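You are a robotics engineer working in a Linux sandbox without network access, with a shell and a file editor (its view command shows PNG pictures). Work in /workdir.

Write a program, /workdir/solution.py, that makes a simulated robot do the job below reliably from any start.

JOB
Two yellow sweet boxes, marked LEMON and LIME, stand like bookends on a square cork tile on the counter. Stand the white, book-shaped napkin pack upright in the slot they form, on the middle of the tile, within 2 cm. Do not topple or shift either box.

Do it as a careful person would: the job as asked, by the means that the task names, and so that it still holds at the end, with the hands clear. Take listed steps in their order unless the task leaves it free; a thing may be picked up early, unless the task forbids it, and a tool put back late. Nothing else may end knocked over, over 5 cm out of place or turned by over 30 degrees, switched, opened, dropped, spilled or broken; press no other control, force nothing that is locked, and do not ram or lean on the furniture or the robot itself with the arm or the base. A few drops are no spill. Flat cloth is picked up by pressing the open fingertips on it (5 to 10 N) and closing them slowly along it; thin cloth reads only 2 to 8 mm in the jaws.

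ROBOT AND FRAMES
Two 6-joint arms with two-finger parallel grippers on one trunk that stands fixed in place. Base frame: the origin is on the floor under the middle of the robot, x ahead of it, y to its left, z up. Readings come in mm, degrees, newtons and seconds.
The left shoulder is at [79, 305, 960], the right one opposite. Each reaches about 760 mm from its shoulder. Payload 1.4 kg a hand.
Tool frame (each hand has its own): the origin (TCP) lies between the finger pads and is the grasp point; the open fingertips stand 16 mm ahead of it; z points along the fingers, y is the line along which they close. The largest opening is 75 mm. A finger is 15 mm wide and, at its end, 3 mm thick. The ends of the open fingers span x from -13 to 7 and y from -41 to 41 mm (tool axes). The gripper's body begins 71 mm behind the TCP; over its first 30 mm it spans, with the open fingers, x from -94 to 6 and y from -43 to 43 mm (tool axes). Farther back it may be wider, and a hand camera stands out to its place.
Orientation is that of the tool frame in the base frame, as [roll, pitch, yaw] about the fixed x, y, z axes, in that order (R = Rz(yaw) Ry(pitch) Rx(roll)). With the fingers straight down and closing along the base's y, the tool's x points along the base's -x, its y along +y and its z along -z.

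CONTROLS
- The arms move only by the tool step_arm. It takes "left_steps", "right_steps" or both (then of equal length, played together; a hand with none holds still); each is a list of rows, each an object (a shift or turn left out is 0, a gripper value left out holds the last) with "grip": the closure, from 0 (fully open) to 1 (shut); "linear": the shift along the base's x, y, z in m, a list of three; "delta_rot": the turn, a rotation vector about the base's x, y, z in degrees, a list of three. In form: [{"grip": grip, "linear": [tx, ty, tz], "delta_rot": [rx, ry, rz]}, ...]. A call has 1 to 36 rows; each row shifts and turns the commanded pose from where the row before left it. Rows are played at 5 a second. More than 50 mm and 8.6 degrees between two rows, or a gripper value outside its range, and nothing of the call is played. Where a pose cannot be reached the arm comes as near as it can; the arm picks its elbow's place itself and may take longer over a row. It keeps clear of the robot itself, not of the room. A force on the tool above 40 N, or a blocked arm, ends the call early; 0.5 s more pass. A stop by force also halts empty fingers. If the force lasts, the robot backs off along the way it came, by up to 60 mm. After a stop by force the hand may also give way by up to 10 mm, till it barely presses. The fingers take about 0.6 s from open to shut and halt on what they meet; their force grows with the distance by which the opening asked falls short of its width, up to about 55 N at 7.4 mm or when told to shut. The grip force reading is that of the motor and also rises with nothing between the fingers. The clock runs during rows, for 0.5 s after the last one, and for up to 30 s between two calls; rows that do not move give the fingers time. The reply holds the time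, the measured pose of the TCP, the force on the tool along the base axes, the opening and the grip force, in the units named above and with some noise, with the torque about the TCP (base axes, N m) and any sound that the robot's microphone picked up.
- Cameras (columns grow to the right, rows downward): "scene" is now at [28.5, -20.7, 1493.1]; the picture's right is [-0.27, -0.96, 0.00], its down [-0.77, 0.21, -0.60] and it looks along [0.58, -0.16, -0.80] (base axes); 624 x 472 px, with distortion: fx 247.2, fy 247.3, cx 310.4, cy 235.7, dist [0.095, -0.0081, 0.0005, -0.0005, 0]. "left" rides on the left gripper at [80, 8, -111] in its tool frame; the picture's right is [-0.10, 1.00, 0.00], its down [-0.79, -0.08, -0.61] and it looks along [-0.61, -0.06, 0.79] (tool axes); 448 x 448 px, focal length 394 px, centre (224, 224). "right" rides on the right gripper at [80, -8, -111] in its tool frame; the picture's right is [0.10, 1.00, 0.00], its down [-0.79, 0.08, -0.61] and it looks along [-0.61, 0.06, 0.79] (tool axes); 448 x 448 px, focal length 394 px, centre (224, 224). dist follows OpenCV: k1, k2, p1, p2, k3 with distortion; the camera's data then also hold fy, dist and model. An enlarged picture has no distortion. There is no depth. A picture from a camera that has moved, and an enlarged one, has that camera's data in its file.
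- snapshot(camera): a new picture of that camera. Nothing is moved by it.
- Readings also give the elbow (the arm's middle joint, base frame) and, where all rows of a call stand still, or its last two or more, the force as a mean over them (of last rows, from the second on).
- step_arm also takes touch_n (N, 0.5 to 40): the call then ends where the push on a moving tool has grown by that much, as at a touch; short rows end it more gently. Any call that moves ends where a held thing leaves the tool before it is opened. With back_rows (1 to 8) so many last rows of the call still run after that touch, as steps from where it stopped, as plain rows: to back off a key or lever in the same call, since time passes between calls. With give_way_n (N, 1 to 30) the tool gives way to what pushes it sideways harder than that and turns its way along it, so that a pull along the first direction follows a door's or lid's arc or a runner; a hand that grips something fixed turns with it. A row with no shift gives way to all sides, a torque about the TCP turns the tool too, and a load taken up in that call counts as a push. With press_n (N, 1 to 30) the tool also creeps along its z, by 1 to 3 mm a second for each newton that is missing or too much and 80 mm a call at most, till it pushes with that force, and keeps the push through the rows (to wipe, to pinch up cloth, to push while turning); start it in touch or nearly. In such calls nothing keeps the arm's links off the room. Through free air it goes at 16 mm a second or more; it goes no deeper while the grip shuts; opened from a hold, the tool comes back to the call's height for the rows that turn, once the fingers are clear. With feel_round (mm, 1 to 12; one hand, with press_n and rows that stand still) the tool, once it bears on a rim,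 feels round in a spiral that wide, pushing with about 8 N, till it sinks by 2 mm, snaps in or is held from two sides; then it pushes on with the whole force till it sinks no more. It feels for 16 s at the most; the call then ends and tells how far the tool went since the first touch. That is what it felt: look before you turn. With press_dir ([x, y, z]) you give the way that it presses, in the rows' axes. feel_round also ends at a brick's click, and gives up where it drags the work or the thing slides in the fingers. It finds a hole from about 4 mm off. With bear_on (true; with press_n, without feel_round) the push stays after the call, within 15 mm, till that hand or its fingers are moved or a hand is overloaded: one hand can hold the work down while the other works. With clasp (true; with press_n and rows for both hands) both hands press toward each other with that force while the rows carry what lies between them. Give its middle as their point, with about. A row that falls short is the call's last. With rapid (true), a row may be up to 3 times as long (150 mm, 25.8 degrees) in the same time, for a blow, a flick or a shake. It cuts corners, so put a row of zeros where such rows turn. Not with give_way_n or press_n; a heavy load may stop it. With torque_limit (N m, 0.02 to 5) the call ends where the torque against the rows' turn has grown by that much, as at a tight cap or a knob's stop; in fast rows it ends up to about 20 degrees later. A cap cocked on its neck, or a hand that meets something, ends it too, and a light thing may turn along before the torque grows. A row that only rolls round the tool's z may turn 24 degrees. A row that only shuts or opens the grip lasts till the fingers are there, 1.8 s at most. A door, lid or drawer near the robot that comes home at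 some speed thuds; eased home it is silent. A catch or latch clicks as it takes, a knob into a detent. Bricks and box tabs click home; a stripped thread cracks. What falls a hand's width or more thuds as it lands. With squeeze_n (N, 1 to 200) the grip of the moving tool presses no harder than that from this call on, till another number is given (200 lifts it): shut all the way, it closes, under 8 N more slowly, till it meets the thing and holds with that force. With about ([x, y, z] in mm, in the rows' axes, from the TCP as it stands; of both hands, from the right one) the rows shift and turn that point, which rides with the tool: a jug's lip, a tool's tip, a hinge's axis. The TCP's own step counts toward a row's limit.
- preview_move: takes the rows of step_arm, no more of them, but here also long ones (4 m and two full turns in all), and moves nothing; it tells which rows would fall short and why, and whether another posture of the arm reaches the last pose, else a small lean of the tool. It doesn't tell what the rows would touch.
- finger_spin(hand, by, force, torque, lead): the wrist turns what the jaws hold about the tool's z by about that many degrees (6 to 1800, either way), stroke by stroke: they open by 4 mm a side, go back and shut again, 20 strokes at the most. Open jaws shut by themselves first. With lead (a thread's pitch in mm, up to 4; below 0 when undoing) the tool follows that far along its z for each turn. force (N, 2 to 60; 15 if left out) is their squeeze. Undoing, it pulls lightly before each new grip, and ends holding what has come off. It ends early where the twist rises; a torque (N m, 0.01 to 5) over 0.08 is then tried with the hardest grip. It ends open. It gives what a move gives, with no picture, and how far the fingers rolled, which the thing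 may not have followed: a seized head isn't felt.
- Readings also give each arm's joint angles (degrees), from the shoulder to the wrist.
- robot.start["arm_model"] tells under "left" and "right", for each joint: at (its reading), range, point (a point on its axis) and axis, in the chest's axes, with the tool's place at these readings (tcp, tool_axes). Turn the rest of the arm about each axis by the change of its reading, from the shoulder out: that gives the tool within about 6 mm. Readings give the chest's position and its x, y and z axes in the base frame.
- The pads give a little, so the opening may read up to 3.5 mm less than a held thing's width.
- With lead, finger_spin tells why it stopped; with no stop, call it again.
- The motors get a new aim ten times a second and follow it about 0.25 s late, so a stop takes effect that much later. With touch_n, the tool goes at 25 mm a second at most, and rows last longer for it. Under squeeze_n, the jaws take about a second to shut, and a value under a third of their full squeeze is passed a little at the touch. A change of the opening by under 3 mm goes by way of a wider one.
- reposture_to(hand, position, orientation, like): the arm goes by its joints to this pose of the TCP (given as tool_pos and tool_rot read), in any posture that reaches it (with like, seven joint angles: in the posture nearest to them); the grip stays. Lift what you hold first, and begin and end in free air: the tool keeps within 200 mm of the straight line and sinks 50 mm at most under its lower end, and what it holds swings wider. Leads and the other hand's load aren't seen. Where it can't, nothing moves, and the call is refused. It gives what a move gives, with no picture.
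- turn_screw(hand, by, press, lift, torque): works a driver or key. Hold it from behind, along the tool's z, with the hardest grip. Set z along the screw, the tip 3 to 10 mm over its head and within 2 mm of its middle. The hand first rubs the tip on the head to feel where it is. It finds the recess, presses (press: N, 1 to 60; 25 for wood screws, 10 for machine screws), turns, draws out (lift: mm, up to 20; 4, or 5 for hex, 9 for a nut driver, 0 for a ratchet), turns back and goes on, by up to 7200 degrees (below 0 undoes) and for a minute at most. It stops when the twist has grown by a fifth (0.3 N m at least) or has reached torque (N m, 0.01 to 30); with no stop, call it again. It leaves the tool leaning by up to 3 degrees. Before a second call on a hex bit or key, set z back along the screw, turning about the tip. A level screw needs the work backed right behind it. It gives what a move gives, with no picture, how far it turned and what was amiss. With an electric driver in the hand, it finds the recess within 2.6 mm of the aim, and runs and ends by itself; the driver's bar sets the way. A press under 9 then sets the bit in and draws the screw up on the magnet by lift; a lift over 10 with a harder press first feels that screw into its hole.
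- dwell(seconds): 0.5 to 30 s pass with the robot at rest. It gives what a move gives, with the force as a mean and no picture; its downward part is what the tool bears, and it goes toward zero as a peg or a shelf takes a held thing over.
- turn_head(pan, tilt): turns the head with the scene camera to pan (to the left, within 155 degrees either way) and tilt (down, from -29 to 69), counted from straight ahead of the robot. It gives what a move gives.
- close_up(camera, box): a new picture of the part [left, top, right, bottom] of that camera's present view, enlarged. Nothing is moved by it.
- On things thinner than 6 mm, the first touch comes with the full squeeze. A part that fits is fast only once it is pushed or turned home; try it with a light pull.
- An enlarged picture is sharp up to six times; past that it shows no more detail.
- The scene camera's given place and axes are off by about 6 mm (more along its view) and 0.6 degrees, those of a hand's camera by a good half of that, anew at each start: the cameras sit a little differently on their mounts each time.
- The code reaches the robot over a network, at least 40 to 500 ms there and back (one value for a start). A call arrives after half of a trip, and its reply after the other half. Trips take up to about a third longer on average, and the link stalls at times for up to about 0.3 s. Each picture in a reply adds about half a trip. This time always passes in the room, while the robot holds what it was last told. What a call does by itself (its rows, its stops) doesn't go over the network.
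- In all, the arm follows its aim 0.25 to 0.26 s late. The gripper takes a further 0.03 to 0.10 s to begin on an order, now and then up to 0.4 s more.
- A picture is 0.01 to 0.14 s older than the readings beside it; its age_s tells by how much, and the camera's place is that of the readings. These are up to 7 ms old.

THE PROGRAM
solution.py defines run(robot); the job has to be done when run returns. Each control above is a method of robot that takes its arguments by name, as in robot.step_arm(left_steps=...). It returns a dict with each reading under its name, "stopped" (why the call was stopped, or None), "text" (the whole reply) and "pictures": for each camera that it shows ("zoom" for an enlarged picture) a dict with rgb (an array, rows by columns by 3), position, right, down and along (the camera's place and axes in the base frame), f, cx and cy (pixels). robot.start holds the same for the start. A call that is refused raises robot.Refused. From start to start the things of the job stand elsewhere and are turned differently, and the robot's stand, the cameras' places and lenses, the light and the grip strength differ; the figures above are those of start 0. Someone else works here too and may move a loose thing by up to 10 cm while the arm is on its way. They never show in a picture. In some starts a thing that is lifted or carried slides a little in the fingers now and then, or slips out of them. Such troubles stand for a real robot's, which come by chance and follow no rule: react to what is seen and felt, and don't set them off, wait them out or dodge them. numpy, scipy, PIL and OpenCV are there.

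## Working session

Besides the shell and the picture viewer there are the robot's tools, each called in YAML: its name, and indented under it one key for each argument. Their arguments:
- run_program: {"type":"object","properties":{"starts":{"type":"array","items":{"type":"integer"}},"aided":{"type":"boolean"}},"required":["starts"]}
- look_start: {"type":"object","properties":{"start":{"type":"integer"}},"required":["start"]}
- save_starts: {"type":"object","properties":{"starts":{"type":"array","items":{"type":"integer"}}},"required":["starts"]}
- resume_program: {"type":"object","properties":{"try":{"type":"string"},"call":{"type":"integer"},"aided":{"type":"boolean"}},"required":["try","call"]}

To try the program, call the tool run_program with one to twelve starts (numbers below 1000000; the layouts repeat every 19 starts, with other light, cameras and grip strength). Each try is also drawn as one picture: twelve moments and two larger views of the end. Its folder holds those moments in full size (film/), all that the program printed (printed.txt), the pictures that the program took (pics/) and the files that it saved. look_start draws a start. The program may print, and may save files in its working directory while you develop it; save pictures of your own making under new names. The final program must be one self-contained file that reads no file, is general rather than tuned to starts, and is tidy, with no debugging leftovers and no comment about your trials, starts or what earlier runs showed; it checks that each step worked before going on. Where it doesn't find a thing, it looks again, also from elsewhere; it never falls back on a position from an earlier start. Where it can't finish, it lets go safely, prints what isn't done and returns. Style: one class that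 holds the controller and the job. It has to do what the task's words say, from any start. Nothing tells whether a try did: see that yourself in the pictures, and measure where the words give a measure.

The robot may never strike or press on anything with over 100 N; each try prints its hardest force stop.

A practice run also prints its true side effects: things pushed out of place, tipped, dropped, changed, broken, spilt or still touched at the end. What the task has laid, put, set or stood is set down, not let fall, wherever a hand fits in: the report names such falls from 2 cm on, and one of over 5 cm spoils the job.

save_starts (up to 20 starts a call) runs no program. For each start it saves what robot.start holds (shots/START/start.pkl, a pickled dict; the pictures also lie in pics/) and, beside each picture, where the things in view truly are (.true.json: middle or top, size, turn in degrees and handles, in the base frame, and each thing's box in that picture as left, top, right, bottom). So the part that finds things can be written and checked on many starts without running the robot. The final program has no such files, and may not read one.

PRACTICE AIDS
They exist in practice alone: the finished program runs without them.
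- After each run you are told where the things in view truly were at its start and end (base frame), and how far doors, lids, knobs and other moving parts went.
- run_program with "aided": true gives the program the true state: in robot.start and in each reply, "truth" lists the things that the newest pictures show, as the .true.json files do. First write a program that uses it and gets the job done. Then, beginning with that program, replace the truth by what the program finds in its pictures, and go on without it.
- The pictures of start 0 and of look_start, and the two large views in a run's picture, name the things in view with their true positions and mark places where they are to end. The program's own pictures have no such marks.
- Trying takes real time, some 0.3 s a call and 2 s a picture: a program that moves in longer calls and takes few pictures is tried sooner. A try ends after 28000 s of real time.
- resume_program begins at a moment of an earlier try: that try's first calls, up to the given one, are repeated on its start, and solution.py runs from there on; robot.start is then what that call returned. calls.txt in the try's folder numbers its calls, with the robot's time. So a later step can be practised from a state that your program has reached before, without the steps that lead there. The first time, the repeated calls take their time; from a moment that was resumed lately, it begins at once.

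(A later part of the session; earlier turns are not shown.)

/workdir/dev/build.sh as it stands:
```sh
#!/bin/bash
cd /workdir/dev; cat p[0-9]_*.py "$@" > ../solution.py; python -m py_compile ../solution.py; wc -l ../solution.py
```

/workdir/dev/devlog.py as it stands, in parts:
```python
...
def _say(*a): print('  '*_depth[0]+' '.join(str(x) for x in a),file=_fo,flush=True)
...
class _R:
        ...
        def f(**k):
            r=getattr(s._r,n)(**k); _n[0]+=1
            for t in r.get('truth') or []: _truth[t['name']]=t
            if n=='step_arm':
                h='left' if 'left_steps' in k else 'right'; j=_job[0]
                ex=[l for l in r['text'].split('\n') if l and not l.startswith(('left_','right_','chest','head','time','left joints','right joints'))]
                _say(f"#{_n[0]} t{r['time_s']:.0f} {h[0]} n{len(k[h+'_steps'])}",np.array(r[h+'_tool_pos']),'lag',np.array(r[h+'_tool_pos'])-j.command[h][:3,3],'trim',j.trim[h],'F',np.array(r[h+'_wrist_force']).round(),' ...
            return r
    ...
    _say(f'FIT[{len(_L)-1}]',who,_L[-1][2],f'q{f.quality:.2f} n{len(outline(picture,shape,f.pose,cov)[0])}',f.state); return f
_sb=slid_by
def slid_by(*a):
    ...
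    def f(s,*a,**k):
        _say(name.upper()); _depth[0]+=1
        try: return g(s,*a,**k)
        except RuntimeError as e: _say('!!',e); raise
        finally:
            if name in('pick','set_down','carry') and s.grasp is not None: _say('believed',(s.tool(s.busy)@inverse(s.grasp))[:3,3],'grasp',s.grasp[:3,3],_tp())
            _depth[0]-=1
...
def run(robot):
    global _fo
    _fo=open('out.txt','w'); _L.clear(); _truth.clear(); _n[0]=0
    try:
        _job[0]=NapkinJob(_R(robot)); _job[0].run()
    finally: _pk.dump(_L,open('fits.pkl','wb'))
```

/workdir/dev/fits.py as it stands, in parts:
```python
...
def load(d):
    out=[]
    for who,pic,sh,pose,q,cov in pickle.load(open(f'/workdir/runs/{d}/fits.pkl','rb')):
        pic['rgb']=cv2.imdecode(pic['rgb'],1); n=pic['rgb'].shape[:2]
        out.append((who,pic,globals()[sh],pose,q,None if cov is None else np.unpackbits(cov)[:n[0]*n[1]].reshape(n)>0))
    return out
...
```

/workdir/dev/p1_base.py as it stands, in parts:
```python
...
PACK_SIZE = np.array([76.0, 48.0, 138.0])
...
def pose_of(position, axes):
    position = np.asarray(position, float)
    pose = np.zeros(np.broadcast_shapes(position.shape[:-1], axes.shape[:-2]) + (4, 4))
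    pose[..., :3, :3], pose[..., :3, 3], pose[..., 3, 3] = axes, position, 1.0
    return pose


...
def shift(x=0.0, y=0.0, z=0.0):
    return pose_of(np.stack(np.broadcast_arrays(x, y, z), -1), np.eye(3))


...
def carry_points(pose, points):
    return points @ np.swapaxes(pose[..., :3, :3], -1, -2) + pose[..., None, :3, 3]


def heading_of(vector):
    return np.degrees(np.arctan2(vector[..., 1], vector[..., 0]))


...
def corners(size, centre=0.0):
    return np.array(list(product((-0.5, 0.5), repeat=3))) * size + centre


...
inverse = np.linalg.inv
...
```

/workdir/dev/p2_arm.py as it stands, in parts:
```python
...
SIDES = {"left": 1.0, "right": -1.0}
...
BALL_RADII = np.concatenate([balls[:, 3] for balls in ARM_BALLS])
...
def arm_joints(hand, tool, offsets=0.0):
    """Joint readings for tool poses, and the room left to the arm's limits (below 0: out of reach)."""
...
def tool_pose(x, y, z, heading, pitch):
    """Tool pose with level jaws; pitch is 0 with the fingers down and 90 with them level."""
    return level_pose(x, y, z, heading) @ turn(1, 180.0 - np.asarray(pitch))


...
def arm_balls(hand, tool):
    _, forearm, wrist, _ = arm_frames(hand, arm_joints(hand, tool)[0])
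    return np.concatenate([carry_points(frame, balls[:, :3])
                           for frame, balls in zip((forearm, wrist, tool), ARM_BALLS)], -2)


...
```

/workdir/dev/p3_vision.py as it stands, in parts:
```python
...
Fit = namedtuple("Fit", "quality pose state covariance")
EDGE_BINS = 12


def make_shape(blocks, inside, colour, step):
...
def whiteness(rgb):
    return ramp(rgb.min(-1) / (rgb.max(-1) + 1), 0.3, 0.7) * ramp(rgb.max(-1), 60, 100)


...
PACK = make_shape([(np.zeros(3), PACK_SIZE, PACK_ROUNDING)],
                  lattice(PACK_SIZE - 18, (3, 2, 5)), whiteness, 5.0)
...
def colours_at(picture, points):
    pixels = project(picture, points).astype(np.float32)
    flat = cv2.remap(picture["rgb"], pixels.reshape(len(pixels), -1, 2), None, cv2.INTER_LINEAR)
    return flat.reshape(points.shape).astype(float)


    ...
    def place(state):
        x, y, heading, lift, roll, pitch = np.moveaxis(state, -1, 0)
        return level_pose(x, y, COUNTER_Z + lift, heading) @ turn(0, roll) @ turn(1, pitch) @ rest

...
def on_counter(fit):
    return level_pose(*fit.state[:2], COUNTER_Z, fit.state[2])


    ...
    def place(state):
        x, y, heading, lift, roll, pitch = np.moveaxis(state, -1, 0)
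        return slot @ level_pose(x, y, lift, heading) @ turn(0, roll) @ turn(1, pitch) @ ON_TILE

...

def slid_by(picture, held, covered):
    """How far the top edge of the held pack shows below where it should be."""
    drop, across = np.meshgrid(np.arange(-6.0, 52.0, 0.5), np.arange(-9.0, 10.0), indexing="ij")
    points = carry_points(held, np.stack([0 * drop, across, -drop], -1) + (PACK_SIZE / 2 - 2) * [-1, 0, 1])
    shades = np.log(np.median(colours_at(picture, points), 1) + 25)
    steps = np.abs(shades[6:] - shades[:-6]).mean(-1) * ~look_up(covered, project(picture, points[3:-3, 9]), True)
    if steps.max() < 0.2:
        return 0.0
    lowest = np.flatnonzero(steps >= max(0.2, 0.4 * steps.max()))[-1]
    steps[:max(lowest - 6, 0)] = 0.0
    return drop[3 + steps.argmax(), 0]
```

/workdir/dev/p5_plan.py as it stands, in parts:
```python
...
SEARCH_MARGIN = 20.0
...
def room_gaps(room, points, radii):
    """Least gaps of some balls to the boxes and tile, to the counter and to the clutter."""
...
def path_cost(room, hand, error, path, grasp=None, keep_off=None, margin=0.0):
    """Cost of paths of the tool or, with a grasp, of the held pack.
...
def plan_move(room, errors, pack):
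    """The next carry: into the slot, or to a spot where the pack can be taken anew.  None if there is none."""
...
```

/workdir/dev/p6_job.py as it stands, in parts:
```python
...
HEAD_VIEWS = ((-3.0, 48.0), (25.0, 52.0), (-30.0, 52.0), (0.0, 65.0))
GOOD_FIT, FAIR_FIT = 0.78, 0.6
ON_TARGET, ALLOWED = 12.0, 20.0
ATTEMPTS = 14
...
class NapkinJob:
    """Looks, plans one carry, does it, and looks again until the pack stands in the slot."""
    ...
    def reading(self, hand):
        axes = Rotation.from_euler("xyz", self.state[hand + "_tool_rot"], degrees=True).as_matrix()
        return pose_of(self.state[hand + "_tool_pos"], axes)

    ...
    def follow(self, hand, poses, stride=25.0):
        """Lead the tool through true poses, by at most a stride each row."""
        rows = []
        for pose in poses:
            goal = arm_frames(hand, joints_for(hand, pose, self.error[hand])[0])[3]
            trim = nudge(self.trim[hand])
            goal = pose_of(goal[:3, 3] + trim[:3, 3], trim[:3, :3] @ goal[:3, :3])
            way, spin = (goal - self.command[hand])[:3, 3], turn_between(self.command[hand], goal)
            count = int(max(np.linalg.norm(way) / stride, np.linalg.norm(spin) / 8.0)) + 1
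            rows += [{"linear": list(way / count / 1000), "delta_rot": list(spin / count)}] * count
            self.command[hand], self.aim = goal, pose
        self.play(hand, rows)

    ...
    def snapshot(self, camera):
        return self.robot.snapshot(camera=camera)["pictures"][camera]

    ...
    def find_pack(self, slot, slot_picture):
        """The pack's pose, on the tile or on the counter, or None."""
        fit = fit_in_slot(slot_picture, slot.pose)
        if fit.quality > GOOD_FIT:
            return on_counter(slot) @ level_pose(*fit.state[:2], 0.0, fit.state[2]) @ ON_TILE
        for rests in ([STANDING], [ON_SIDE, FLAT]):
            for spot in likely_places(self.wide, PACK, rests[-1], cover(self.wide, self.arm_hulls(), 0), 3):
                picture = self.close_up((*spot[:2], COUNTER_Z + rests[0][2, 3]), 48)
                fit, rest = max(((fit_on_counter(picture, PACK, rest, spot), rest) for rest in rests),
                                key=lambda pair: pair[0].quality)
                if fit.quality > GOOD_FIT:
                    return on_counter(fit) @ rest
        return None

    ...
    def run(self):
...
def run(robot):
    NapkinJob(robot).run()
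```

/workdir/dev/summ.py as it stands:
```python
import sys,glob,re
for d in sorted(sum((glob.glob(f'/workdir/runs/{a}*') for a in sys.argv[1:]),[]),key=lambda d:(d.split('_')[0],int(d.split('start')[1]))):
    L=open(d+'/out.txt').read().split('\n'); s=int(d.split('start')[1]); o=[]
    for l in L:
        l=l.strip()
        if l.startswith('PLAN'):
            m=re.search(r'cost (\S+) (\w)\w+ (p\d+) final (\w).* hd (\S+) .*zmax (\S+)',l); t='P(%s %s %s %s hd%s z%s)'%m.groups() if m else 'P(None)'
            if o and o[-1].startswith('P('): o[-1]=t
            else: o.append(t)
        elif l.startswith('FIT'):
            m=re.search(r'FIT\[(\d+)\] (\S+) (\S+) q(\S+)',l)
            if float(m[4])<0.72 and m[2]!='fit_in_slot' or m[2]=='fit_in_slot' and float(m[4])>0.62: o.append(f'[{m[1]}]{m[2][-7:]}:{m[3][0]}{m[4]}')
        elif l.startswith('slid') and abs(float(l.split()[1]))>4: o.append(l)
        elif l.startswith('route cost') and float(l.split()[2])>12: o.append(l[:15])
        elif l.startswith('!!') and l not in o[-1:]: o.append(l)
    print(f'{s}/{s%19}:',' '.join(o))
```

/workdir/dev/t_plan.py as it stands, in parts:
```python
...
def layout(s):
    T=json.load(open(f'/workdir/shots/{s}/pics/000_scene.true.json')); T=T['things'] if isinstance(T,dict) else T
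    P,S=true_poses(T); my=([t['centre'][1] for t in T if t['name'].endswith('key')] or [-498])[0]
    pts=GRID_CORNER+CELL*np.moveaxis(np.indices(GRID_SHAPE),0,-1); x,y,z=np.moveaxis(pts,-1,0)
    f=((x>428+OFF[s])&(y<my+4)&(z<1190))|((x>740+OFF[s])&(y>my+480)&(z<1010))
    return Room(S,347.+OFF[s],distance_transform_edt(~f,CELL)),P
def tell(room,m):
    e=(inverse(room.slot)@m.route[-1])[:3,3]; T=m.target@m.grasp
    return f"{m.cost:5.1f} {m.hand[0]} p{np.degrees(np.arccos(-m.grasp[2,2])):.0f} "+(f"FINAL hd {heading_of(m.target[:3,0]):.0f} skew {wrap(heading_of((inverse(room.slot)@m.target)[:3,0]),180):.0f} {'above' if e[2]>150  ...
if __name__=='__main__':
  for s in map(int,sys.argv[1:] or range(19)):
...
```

run_program:
  starts: [2,4,15,3]
  aided: true

```text
start 2: the program crashed; ended at 10 s after 8 calls; force stops 0; side effects: none; picture: runs/007_start2/film.png
truly, at the start (base frame, mm): napkin pack middle [527.0, 189.0, 983.0], turned -180.0 degrees; cork tile magnet middle [451.0, -189.0, 922.0], turned -98.0 degrees; sweet box middle [469.0, -126.0, 965.0], turned 172.0 degrees; sweet box middle [442.0, -248.0, 965.0], turned 172.0 degrees; one minute key middle [453.0, -398.0, 1050.0], slid to -0.0 (shut 0.0, open 2.0); melt key middle [453.0, -398.0, 1064.0], slid to -0.0 (shut 0.0, open 2.0); veg key middle [453.0, -398.0, 1078.0], slid to -0.0 (shut 0.0, open 2.0); start key middle [452.0, -398.0, 985.0], slid to -0.0 (shut 0.0, open 2.0); pizza key middle [453.0, -398.0, 1092.0], slid to -0.0 (shut 0.0, open 2.0); thirty second key middle [474.0, -398.0, 1050.0], slid to -0.0 (shut 0.0, open 2.0); soften key middle [474.0, -398.0, 1064.0], slid to -0.0 (shut 0.0, open 2.0); plate key middle [474.0, -398.0, 1078.0], slid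 to -0.0 (shut 0.0, open 2.0); potato key middle [474.0, -398.0, 1092.0], slid to -0.0 (shut 0.0, open 2.0); door release button middle [474.0, -396.0, 956.0], slid to -0.0 (shut 0.0, open 5.0); ten second key middle [495.0, -398.0, 1050.0], slid to -0.0 (shut 0.0, open 2.0); reheat key middle [495.0, -398.0, 1064.0], slid to -0.0 (shut 0.0, open 2.0)
truly, at the end (base frame, mm): napkin pack middle [527.0, 189.0, 983.0], turned -180.0 degrees; cork tile magnet middle [451.0, -189.0, 922.0], turned -98.0 degrees; sweet box middle [469.0, -126.0, 965.0], turned 172.0 degrees; sweet box middle [442.0, -248.0, 965.0], turned 172.0 degrees; one minute key middle [453.0, -398.0, 1050.0], slid to -0.0 (shut 0.0, open 2.0); three key middle [452.0, -398.0, 1030.0], slid to -0.0 (shut 0.0, open 2.0); melt key middle [453.0, -398.0, 1064.0], slid to -0.0 (shut 0.0, open 2.0); six key middle [452.0, -398.0, 1016.0], slid to -0.0 (shut 0.0, open 2.0); veg key middle [453.0, -398.0, 1078.0], slid to -0.0 (shut 0.0, open 2.0); nine key middle [452.0, -398.0, 1000.0], slid to -0.0 (shut 0.0, open 2.0); pizza key middle [453.0, -398.0, 1092.0], slid to -0.0 (shut 0.0, open 2.0); start key middle [452.0, -398.0, 985.0], slid to -0.0 (shut 0.0, open 2.0); thirty second key middle [474.0, -398.0, 1050.0], slid to -0.0 (shut 0.0, open 2.0); two key middle [474.0, -398.0, 1030.0], slid to -0.0 (shut 0.0, open 2.0); soften key middle [474.0, -398.0, 1064.0], slid to -0.0 (shut 0.0, open 2.0); five key middle [473.0, -398.0, 1016.0], slid to -0.0 (shut 0.0, open 2.0)
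truly, parts that move: one minute key slides from 0 (shut) to 2 (open) mm: -0 at the start, -0 to -0 on the way, -0 at the end; melt key slides from 0 (shut) to 2 (open) mm: -0 at the start, -0 to -0 on the way, -0 at the end; veg key slides from 0 (shut) to 2 (open) mm: -0 at the start, -0 to -0 on the way, -0 at the end; start key slides from 0 (shut) to 2 (open) mm: -0 at the start, -0 to -0 on the way, -0 at the end; pizza key slides from 0 (shut) to 2 (open) mm: -0 at the start, -0 to -0 on the way, -0 at the end; thirty second key slides from 0 (shut) to 2 (open) mm: -0 at the start, -0 to -0 on the way, -0 at the end; soften key slides from 0 (shut) to 2 (open) mm: -0 at the start, -0 to -0 on the way, -0 at the end; plate key slides from 0 (shut) to 2 (open) mm: -0 at the start, -0 to -0 on the way, -0 at the end
Traceback (most recent call last):
ValueError: not enough values to unpack (expected 2, got 1)

During handling of the above exception, another exception occurred:

Traceback (most recent call last):
  File "solution.py", line 1115, in run
    _job[0]=NapkinJob(_R(robot)); _job[0].run()
                                  ~~~~~~~~~~~^^
  File "solution.py", line 1041, in run
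    move = None if finished or attempt >= ATTEMPTS - 3 else self.next_move()
                                                            ~~~~~~~~~~~~~~^^
  File "solution.py", line 1029, in next_move
    self.calibrate(move)
    ~~~~~~~~~~~~~~^^^^^^
  File "solution.py", line 1103, in f
    try: return g(s,*a,**k)
                ~^^^^^^^^^^
  File "solution.py", line 908, in calibrate
    self.travel(hand, viewpoint(self.room, hand, self.error[hand], self.pack, pack @ move.grasp))
                      ~~~~~~~~~^^^^^^^^^^^^^^^^^^^^^^^^^^^^^^^^^^^^^^^^^^^^^^^^^^^^^^^^^^^^^^^^^
  File "solution.py", line 609, in viewpoint
    return tools[np.argmin(path_cost(room, hand, error, tools[:, None], None, pack, SEARCH_MARGIN) + 0.02 * unlike)]
                           ~~~~~~~~~^^^^^^^^^^^^^^^^^^^^^^^^^^^^^^^^^^^^^^^^^^^^^^^^^^^^^^^^^^^^^^
  File "solution.py", line 557, in path_cost
    gap = box_gap(carry_points(inverse(keep_off[0]), balls), 0.0, keep_off[1]) - BALL_RADII
                               ~~~~~~~^^^^^^^^^^^^^
numpy.linalg.LinAlgError: 1-dimensional array given. Array must be at least two-dimensional

start 4: the program crashed; ended at 11 s after 8 calls; force stops 0; side effects: none; picture: runs/007_start4/film.png
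truly, at the start (base frame, mm): napkin pack middle [512.0, 26.0, 983.0], turned -180.0 degrees; cork tile magnet middle [624.0, -196.0, 922.0], turned 131.0 degrees; sweet box middle [660.0, -251.0, 965.0], turned 41.0 degrees; sweet box middle [585.0, -150.0, 965.0], turned 41.0 degrees; melt key middle [453.0, -448.0, 1064.0], slid to -0.0 (shut 0.0, open 2.0); thirty second key middle [474.0, -448.0, 1050.0], slid to -0.0 (shut 0.0, open 2.0); veg key middle [453.0, -448.0, 1078.0], slid to -0.0 (shut 0.0, open 2.0); soften key middle [474.0, -448.0, 1064.0], slid to -0.0 (shut 0.0, open 2.0); ten second key middle [495.0, -448.0, 1050.0], slid to -0.0 (shut 0.0, open 2.0); pizza key middle [453.0, -448.0, 1092.0], slid to -0.0 (shut 0.0, open 2.0); plate key middle [474.0, -448.0, 1078.0], slid to -0.0 (shut 0.0, open 2.0); reheat key middle [495.0, -448.0, 1064.0], slid to -0.0 (shut 0.0, open 2.0); potato key middle [474.0, -448.0, 1092.0], slid to -0.0 (shut 0.0, open 2.0); drink key middle [495.0, -448.0, 1078.0], slid to -0.0 (shut 0.0, open 2.0); popcorn key middle [495.0, -448.0, 1092.0], slid to -0.0 (shut 0.0, open 2.0); corner cupboard door middle [404.0, -497.0, 512.0], turned to 0.0 degrees (shut 0.0, open 108.0)
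truly, at the end (base frame, mm): napkin pack middle [512.0, 26.0, 983.0], turned -180.0 degrees; cork tile magnet middle [624.0, -196.0, 922.0], turned 131.0 degrees; sweet box middle [660.0, -251.0, 965.0], turned 41.0 degrees; sweet box middle [585.0, -150.0, 965.0], turned 41.0 degrees; one minute key middle [453.0, -448.0, 1050.0], slid to -0.0 (shut 0.0, open 2.0); melt key middle [453.0, -448.0, 1064.0], slid to -0.0 (shut 0.0, open 2.0); three key middle [452.0, -448.0, 1030.0], slid to -0.0 (shut 0.0, open 2.0); veg key middle [453.0, -448.0, 1078.0], slid to -0.0 (shut 0.0, open 2.0); six key middle [452.0, -448.0, 1016.0], slid to -0.0 (shut 0.0, open 2.0); pizza key middle [453.0, -448.0, 1092.0], slid to -0.0 (shut 0.0, open 2.0); nine key middle [452.0, -448.0, 1000.0], slid to -0.0 (shut 0.0, open 2.0); start key middle [452.0, -448.0, 985.0], slid to -0.0 (shut 0.0, open 2.0); thirty second key middle [474.0, -448.0, 1050.0], slid to -0.0 (shut 0.0, open 2.0); soften key middle [474.0, -448.0, 1064.0], slid to -0.0 (shut 0.0, open 2.0); two key middle [474.0, -448.0, 1030.0], slid to -0.0 (shut 0.0, open 2.0); plate key middle [474.0, -448.0, 1078.0], slid to -0.0 (shut 0.0, open 2.0)
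truly, parts that move: melt key slides from 0 (shut) to 2 (open) mm: -0 at the start, -0 to -0 on the way, -0 at the end; thirty second key slides from 0 (shut) to 2 (open) mm: -0 at the start, -0 to -0 on the way, -0 at the end; veg key slides from 0 (shut) to 2 (open) mm: -0 at the start, -0 to -0 on the way, -0 at the end; soften key slides from 0 (shut) to 2 (open) mm: -0 at the start, -0 to -0 on the way, -0 at the end; ten second key slides from 0 (shut) to 2 (open) mm: -0 at the start, -0 to -0 on the way, -0 at the end; pizza key slides from 0 (shut) to 2 (open) mm: -0 at the start, -0 to -0 on the way, -0 at the end; plate key slides from 0 (shut) to 2 (open) mm: -0 at the start, -0 to -0 on the way, -0 at the end; reheat key slides from 0 (shut) to 2 (open) mm: -0 at the start, -0 to -0 on the way, -0 at the end
Traceback (most recent call last):
ValueError: not enough values to unpack (expected 2, got 1)

During handling of the above exception, another exception occurred:

Traceback (most recent call last):
  File "solution.py", line 1115, in run
    _job[0]=NapkinJob(_R(robot)); _job[0].run()
                                  ~~~~~~~~~~~^^
  File "solution.py", line 1041, in run
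    move = None if finished or attempt >= ATTEMPTS - 3 else self.next_move()
                                                            ~~~~~~~~~~~~~~^^
  File "solution.py", line 1029, in next_move
    self.calibrate(move)
    ~~~~~~~~~~~~~~^^^^^^
  File "solution.py", line 1103, in f
    try: return g(s,*a,**k)
                ~^^^^^^^^^^
  File "solution.py", line 908, in calibrate
    self.travel(hand, viewpoint(self.room, hand, self.error[hand], self.pack, pack @ move.grasp))
                      ~~~~~~~~~^^^^^^^^^^^^^^^^^^^^^^^^^^^^^^^^^^^^^^^^^^^^^^^^^^^^^^^^^^^^^^^^^
  File "solution.py", line 609, in viewpoint
    return tools[np.argmin(path_cost(room, hand, error, tools[:, None], None, pack, SEARCH_MARGIN) + 0.02 * unlike)]
                           ~~~~~~~~~^^^^^^^^^^^^^^^^^^^^^^^^^^^^^^^^^^^^^^^^^^^^^^^^^^^^^^^^^^^^^^
  File "solution.py", line 557, in path_cost
    gap = box_gap(carry_points(inverse(keep_off[0]), balls), 0.0, keep_off[1]) - BALL_RADII
                               ~~~~~~~^^^^^^^^^^^^^
numpy.linalg.LinAlgError: 1-dimensional array given. Array must be at least two-dimensional

start 15: the program crashed; ended at 11 s after 8 calls; force stops 0; side effects: none; picture: runs/007_start15/film.png
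truly, at the start (base frame, mm): napkin pack middle [495.0, 8.0, 983.0], turned -180.0 degrees; cork tile magnet middle [668.0, -344.0, 922.0], turned -8.0 degrees; sweet box middle [605.0, -327.0, 965.0], turned -98.0 degrees; sweet box middle [727.0, -352.0, 965.0], turned -98.0 degrees; veg key middle [453.0, -448.0, 1078.0], slid to -0.0 (shut 0.0, open 2.0); soften key middle [474.0, -448.0, 1064.0], slid to -0.0 (shut 0.0, open 2.0); ten second key middle [495.0, -448.0, 1050.0], slid to -0.0 (shut 0.0, open 2.0); pizza key middle [453.0, -448.0, 1092.0], slid to -0.0 (shut 0.0, open 2.0); plate key middle [474.0, -448.0, 1078.0], slid to -0.0 (shut 0.0, open 2.0); potato key middle [474.0, -448.0, 1092.0], slid to -0.0 (shut 0.0, open 2.0); drink key middle [495.0, -448.0, 1078.0], slid to -0.0 (shut 0.0, open 2.0); popcorn key middle [495.0, -448.0, 1092.0], slid to -0.0 (shut 0.0, open 2.0); top kitchen chest drawer middle [594.0, 104.0, 784.0], slid to 0.0 (shut 0.0, open 455.0); corner cupboard door middle [404.0, -497.0, 512.0], turned to 0.0 degrees (shut 0.0, open 108.0); second kitchen chest drawer middle [594.0, 104.0, 640.0], slid to 0.0 (shut 0.0, open 455.0); microwave middle [659.0, -619.0, 1049.0], turned -180.0 degrees
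truly, at the end (base frame, mm): napkin pack middle [495.0, 8.0, 983.0], turned -180.0 degrees; cork tile magnet middle [668.0, -344.0, 922.0], turned -8.0 degrees; sweet box middle [605.0, -327.0, 965.0], turned -98.0 degrees; sweet box middle [727.0, -352.0, 965.0], turned -98.0 degrees; three key middle [452.0, -448.0, 1030.0], slid to -0.0 (shut 0.0, open 2.0); six key middle [452.0, -448.0, 1016.0], slid to -0.0 (shut 0.0, open 2.0); one minute key middle [453.0, -448.0, 1050.0], slid to -0.0 (shut 0.0, open 2.0); nine key middle [452.0, -448.0, 1000.0], slid to -0.0 (shut 0.0, open 2.0); melt key middle [453.0, -448.0, 1064.0], slid to -0.0 (shut 0.0, open 2.0); veg key middle [453.0, -448.0, 1078.0], slid to -0.0 (shut 0.0, open 2.0); start key middle [452.0, -448.0, 985.0], slid to -0.0 (shut 0.0, open 2.0); pizza key middle [453.0, -448.0, 1092.0], slid to -0.0 (shut 0.0, open 2.0); two key middle [474.0, -448.0, 1030.0], slid to -0.0 (shut 0.0, open 2.0); five key middle [473.0, -448.0, 1016.0], slid to -0.0 (shut 0.0, open 2.0); thirty second key middle [474.0, -448.0, 1050.0], slid to -0.0 (shut 0.0, open 2.0); eight key middle [473.0, -448.0, 1000.0], slid to -0.0 (shut 0.0, open 2.0)
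truly, parts that move: veg key slides from 0 (shut) to 2 (open) mm: -0 at the start, -0 to -0 on the way, -0 at the end; soften key slides from 0 (shut) to 2 (open) mm: -0 at the start, -0 to -0 on the way, -0 at the end; ten second key slides from 0 (shut) to 2 (open) mm: -0 at the start, -0 to -0 on the way, -0 at the end; pizza key slides from 0 (shut) to 2 (open) mm: -0 at the start, -0 to -0 on the way, -0 at the end; plate key slides from 0 (shut) to 2 (open) mm: -0 at the start, -0 to -0 on the way, -0 at the end; potato key slides from 0 (shut) to 2 (open) mm: -0 at the start, -0 to -0 on the way, -0 at the end; drink key slides from 0 (shut) to 2 (open) mm: -0 at the start, -0 to -0 on the way, -0 at the end; popcorn key slides from 0 (shut) to 2 (open) mm: -0 at the start, -0 to -0 on the way, -0 at the end
Traceback (most recent call last):
ValueError: not enough values to unpack (expected 2, got 1)

During handling of the above exception, another exception occurred:

Traceback (most recent call last):
  File "solution.py", line 1115, in run
    _job[0]=NapkinJob(_R(robot)); _job[0].run()
                                  ~~~~~~~~~~~^^
  File "solution.py", line 1041, in run
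    move = None if finished or attempt >= ATTEMPTS - 3 else self.next_move()
                                                            ~~~~~~~~~~~~~~^^
  File "solution.py", line 1029, in next_move
    self.calibrate(move)
    ~~~~~~~~~~~~~~^^^^^^
  File "solution.py", line 1103, in f
    try: return g(s,*a,**k)
                ~^^^^^^^^^^
  File "solution.py", line 908, in calibrate
    self.travel(hand, viewpoint(self.room, hand, self.error[hand], self.pack, pack @ move.grasp))
                      ~~~~~~~~~^^^^^^^^^^^^^^^^^^^^^^^^^^^^^^^^^^^^^^^^^^^^^^^^^^^^^^^^^^^^^^^^^
  File "solution.py", line 609, in viewpoint
    return tools[np.argmin(path_cost(room, hand, error, tools[:, None], None, pack, SEARCH_MARGIN) + 0.02 * unlike)]
                           ~~~~~~~~~^^^^^^^^^^^^^^^^^^^^^^^^^^^^^^^^^^^^^^^^^^^^^^^^^^^^^^^^^^^^^^
  File "solution.py", line 557, in path_cost
    gap = box_gap(carry_points(inverse(keep_off[0]), balls), 0.0, keep_off[1]) - BALL_RADII
                               ~~~~~~~^^^^^^^^^^^^^
numpy.linalg.LinAlgError: 1-dimensional array given. Array must be at least two-dimensional

start 3: the program crashed; ended at 10 s after 8 calls; force stops 0; side effects: none; picture: runs/007_start3/film.png
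truly, at the start (base frame, mm): napkin pack middle [506.0, 115.0, 983.0], turned -180.0 degrees; cork tile magnet middle [501.0, -273.0, 922.0], turned -27.0 degrees; sweet box middle [447.0, -236.0, 965.0], turned -117.0 degrees; sweet box middle [554.0, -300.0, 965.0], turned -117.0 degrees; three key middle [402.0, -498.0, 1030.0], slid to -0.0 (shut 0.0, open 2.0); one minute key middle [403.0, -498.0, 1050.0], slid to -0.0 (shut 0.0, open 2.0); melt key middle [403.0, -498.0, 1064.0], slid to -0.0 (shut 0.0, open 2.0); veg key middle [403.0, -498.0, 1078.0], slid to -0.0 (shut 0.0, open 2.0); start key middle [402.0, -498.0, 985.0], slid to -0.0 (shut 0.0, open 2.0); pizza key middle [403.0, -498.0, 1092.0], slid to -0.0 (shut 0.0, open 2.0); thirty second key middle [424.0, -498.0, 1050.0], slid to -0.0 (shut 0.0, open 2.0); soften key middle [424.0, -498.0, 1064.0], slid to -0.0 (shut 0.0, open 2.0); plate key middle [424.0, -498.0, 1078.0], slid to -0.0 (shut 0.0, open 2.0); potato key middle [424.0, -498.0, 1092.0], slid to -0.0 (shut 0.0, open 2.0); door release button middle [424.0, -496.0, 956.0], slid to -0.0 (shut 0.0, open 5.0); ten second key middle [445.0, -498.0, 1050.0], slid to -0.0 (shut 0.0, open 2.0)
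truly, at the end (base frame, mm): napkin pack middle [506.0, 115.0, 983.0], turned -180.0 degrees; cork tile magnet middle [501.0, -273.0, 922.0], turned -27.0 degrees; sweet box middle [447.0, -236.0, 965.0], turned -117.0 degrees; sweet box middle [554.0, -300.0, 965.0], turned -117.0 degrees; one minute key middle [403.0, -498.0, 1050.0], slid to -0.0 (shut 0.0, open 2.0); three key middle [402.0, -498.0, 1030.0], slid to -0.0 (shut 0.0, open 2.0); melt key middle [403.0, -498.0, 1064.0], slid to -0.0 (shut 0.0, open 2.0); six key middle [402.0, -498.0, 1016.0], slid to -0.0 (shut 0.0, open 2.0); veg key middle [403.0, -498.0, 1078.0], slid to -0.0 (shut 0.0, open 2.0); nine key middle [402.0, -498.0, 1000.0], slid to -0.0 (shut 0.0, open 2.0); pizza key middle [403.0, -498.0, 1092.0], slid to -0.0 (shut 0.0, open 2.0); start key middle [402.0, -498.0, 985.0], slid to -0.0 (shut 0.0, open 2.0); thirty second key middle [424.0, -498.0, 1050.0], slid to -0.0 (shut 0.0, open 2.0); two key middle [424.0, -498.0, 1030.0], slid to -0.0 (shut 0.0, open 2.0); soften key middle [424.0, -498.0, 1064.0], slid to -0.0 (shut 0.0, open 2.0); five key middle [423.0, -498.0, 1016.0], slid to -0.0 (shut 0.0, open 2.0)
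truly, parts that move: three key slides from 0 (shut) to 2 (open) mm: -0 at the start, -0 to -0 on the way, -0 at the end; one minute key slides from 0 (shut) to 2 (open) mm: -0 at the start, -0 to -0 on the way, -0 at the end; melt key slides from 0 (shut) to 2 (open) mm: -0 at the start, -0 to -0 on the way, -0 at the end; veg key slides from 0 (shut) to 2 (open) mm: -0 at the start, -0 to -0 on the way, -0 at the end; start key slides from 0 (shut) to 2 (open) mm: -0 at the start, -0 to -0 on the way, -0 at the end; pizza key slides from 0 (shut) to 2 (open) mm: -0 at the start, -0 to -0 on the way, -0 at the end; thirty second key slides from 0 (shut) to 2 (open) mm: -0 at the start, -0 to -0 on the way, -0 at the end; soften key slides from 0 (shut) to 2 (open) mm: -0 at the start, -0 to -0 on the way, -0 at the end
Traceback (most recent call last):
ValueError: not enough values to unpack (expected 2, got 1)

During handling of the above exception, another exception occurred:

Traceback (most recent call last):
  File "solution.py", line 1115, in run
    _job[0]=NapkinJob(_R(robot)); _job[0].run()
                                  ~~~~~~~~~~~^^
  File "solution.py", line 1041, in run
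    move = None if finished or attempt >= ATTEMPTS - 3 else self.next_move()
                                                            ~~~~~~~~~~~~~~^^
  File "solution.py", line 1029, in next_move
    self.calibrate(move)
    ~~~~~~~~~~~~~~^^^^^^
  File "solution.py", line 1103, in f
    try: return g(s,*a,**k)
                ~^^^^^^^^^^
  File "solution.py", line 908, in calibrate
    self.travel(hand, viewpoint(self.room, hand, self.error[hand], self.pack, pack @ move.grasp))
                      ~~~~~~~~~^^^^^^^^^^^^^^^^^^^^^^^^^^^^^^^^^^^^^^^^^^^^^^^^^^^^^^^^^^^^^^^^^
  File "solution.py", line 609, in viewpoint
    return tools[np.argmin(path_cost(room, hand, error, tools[:, None], None, pack, SEARCH_MARGIN) + 0.02 * unlike)]
                           ~~~~~~~~~^^^^^^^^^^^^^^^^^^^^^^^^^^^^^^^^^^^^^^^^^^^^^^^^^^^^^^^^^^^^^^
  File "solution.py", line 557, in path_cost
    gap = box_gap(carry_points(inverse(keep_off[0]), balls), 0.0, keep_off[1]) - BALL_RADII
                               ~~~~~~~^^^^^^^^^^^^^
numpy.linalg.LinAlgError: 1-dimensional array given. Array must be at least two-dimensional
```

```bash
cd /workdir/dev && python summ.py 007
```

```text
2/2: P(18.3 l p50 F hd15 z40)
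3/3: [1]in_slot:P0.71 P(23.0 l p50 F hd15 z40)
4/4: P(12.9 r p60 T hd40 z46)
15/15: P(29.6 r p65 T hd-7 z46)
```

```bash
cd /workdir/dev && python - <<'E'
s=open('p5_plan.py').read()
s=s.replace("    return tools[np.argmin(path_cost(room, hand, error, tools[:, None], None, pack, SEARCH_MARGIN) + 0.02 * unlike)]",
"    costs = path_cost(room, hand, error, tools[:, None], None, (pack, PACK_SIZE), SEARCH_MARGIN)\n    return tools[np.argmin(costs + 0.02 * unlike)]")
open('p5_plan.py','w').write(s)
s=open('p3_vision.py').read()
s=s.replace("def slid_by(",'''def shows_pack(picture, fit):
    """Whether a fit of the pack lies on edges all round and on white within."""
    white = whiteness(colours_at(picture, carry_points(fit.pose, PACK.inside)))
    return fit.quality > GOOD_FIT and white.mean() > 0.25


def slid_by(''').replace("EDGE_BINS = 12\n","EDGE_BINS = 12\nGOOD_FIT, FAIR_FIT = 0.76, 0.6\n")
open('p3_vision.py','w').write(s)
s=open('p6_job.py').read()
s=s.replace("GOOD_FIT, FAIR_FIT = 0.78, 0.6\n","")
s=s.replace("        if fit.quality > GOOD_FIT:\n            return on_counter(slot)","        if shows_pack(slot_picture, fit):\n            return on_counter(slot)")
s=s.replace("if fit.quality > GOOD_FIT:","if shows_pack(picture, fit):")
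open('p6_job.py','w').write(s)
s=open('devlog.py').read()
s=s.replace("_sb=slid_by","""_sp=shows_pack
def shows_pack(p,f):
    _say('white %.2f'%whiteness(colours_at(p,carry_points(f.pose,PACK.inside))).mean()); return _sp(p,f)
_sb=slid_by""").replace("    finally: _pk.dump(_L","    except Exception: _say(_tb.format_exc()); print('CRASH',_tb.format_exc().splitlines()[-1])\n    finally: _pk.dump(_L")
open('devlog.py','w').write(s)
E
cat > mock.py <<'E'
"""Kinematic stand-in with perfect vision: exercises the control flow only."""
import lib
from lib import *
from t_plan import layout,tell
class Mock:
    class Refused(Exception): pass
    def __init__(s,n,events=(),pack=None):
        s.room,s.P=layout(n); s.P=s.P if pack is None else pack
        s.T={h:tool_pose(295,370*k,885,0,0) for h,k in SIDES.items()}; s.w={h:75. for h in SIDES}; s.G=None; s.ev=list(events); s.n=0; s.held=0; s.worst=np.full(4,999.)
        s.pic=pickle.load(open('/workdir/shots/0/start.pkl','rb'))['pictures']['scene']; s.start=s.rep(); s.slid=0.
    def rep(s,stop=None):
        s.n+=1; r={'stopped':stop,'pictures':{k:s.pic for k in('scene','left','right','zoom')}}
        for h in SIDES: r.update({h+'_tool_pos':list(s.T[h][:3,3]),h+'_tool_rot':list(Rotation.from_matrix(s.T[h][:3,:3]).as_euler('xyz',degrees=True)),h+'_width':s.w[h]})
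        return r
    def snapshot(s,**k): return s.rep()
    close_up=turn_head=snapshot
    def drop(s):
        z=carry_points(s.P,corners(PACK_SIZE))[:,2].min()-914-(16 if np.hypot(*(s.P-s.room.slot)[:2,3])<80 else 0); s.P=shift(z=-z)@s.P; return z
    def step_arm(s,left_steps=None,right_steps=None,press_n=None,press_dir=None):
        h='left' if left_steps else 'right'; rows=left_steps or right_steps; assert 0<len(rows)<=36; json.dumps(rows)
        for r in rows:
            d=np.array(r.get('linear',[0,0,0]))*1000; w=np.array(r.get('delta_rot',[0,0,0.])); assert np.linalg.norm(d)<=50 and np.linalg.norm(w)<=8.6
            T=s.T[h]=pose_of(s.T[h][:3,3]+d,Rotation.from_rotvec(w,degrees=True).as_matrix()@s.T[h][:3,:3])
            if s.G is not None: s.P=T@inverse(s.G)
            if r.get('grip')==1:
                ok=np.linalg.norm((T-s.P)[:3,3])<60; s.w[h]=48. if ok else 0.; s.G=inverse(s.P)@T if ok else None; s.held=0
            elif 'grip' in r:
                s.w[h]=75.*(1-r['grip'])
                if s.G is not None: s.G=None; z=s.drop(); assert abs(z)<3,z
            if s.n>6: s.worst=np.minimum(s.worst,np.r_[room_gaps(s.room,arm_balls(h,T),BALL_RADII),arm_joints(h,T)[1]])
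        if press_n and s.G is not None: s.T[h]=shift(z=-s.drop())@s.T[h]
        if s.G is not None:
            s.held+=1
            if s.ev and s.ev[0][0]!='move' and s.ev[0][1]==s.held:
                e=s.ev.pop(0)
                if e[0]=='slide': s.P=shift(z=-e[2])@s.P; s.G=inverse(s.P)@s.T[h]; s.slid=e[2]
                if e[0]=='slip': s.G=None; s.w[h]=0.; s.drop()
                if e[0]=='stop': return s.rep('force')
        return s.rep()
def trial(n,events=(),pack=None):
    m=Mock(n,events,pack); S=m.room.slot
    def fs(pic,shape,place,mean,cov,*a,**k):
        if shape is PACK and len(mean)>6 and m.ev and m.ev[0][0]=='move': m.P=shift(*m.ev.pop(0)[1:])@m.P; return Fit(.2,place(mean),mean,cov)
        return Fit(.9,place(mean),mean,cov)
    def sb(*a): d=m.slid; m.slid=0.; return d
    def pm(room,*a):
        mv=plan_move(room,*a); t=mv and tell(room,mv)
        if t!=out[-1]: out.append(t)
        return mv
    out=[n]; lib.fit_shape=fs; lib.slid_by=sb; lib.plan_move=pm; lib.counter_edge=lambda *a:m.room.edge; lib.clutter_field=lambda *a:m.room.clutter; lib.print=out.append
    NapkinJob.find_slot=lambda s:(Fit(.9,S,np.r_[S[:2,3],heading_of(S[:3,0]),0,0,0],None),m.pic); NapkinJob.find_pack=lambda s,*a:m.P
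    NapkinJob(m).run(); print(*out,m.n,m.worst.round(),sep=' | ')
if __name__=='__main__':
    trial(2,[('move',30,-60),('slide',2,30),('slip',3)]); trial(4,[('stop',9),('slide',10,20)]); trial(15,[('slip',12)])
E
python mock.py && ./build.sh devlog.py
```

```text
2 |  18.5 l p50 stage [507.  80. 983.] hd 15 room 41 zmax 40 xmin 160 | Looking again: the pack is not where it was. |  18.4 l p50 stage [507.  80. 983.] hd 15 room 41 zmax 40 xmin 160 | Looking again: the pack has slid too far in the fingers. |  18.4 l p50 stage [507.  80. 983.] hd 15 room 41 zmax 40 xmin 160 |  10.8 r p55 FINAL hd -8 skew 0 far room 56 zmax 46 xmin 160 | Done: the pack stands 3 mm from the middle of the tile. | 84 | [ 16.  74. 134.  18.]
4 |  16.4 r p60 FINAL hd 41 skew 0 near room 34 zmax 46 xmin 78 | Looking again: the right arm was stopped: force. |  30.9 r p65 FINAL hd 35 skew -6 near room 49 zmax 46 xmin 161 | Done: the pack stands 3 mm from the middle of the tile. | 65 | [17. 49. 19. 18.]
15 |  30.9 r p65 FINAL hd -8 skew -90 far room 45 zmax 46 xmin 148 | Done: the pack stands 3 mm from the middle of the tile. | 38 | [30. 49. 44. 18.]
1127 ../solution.py
```

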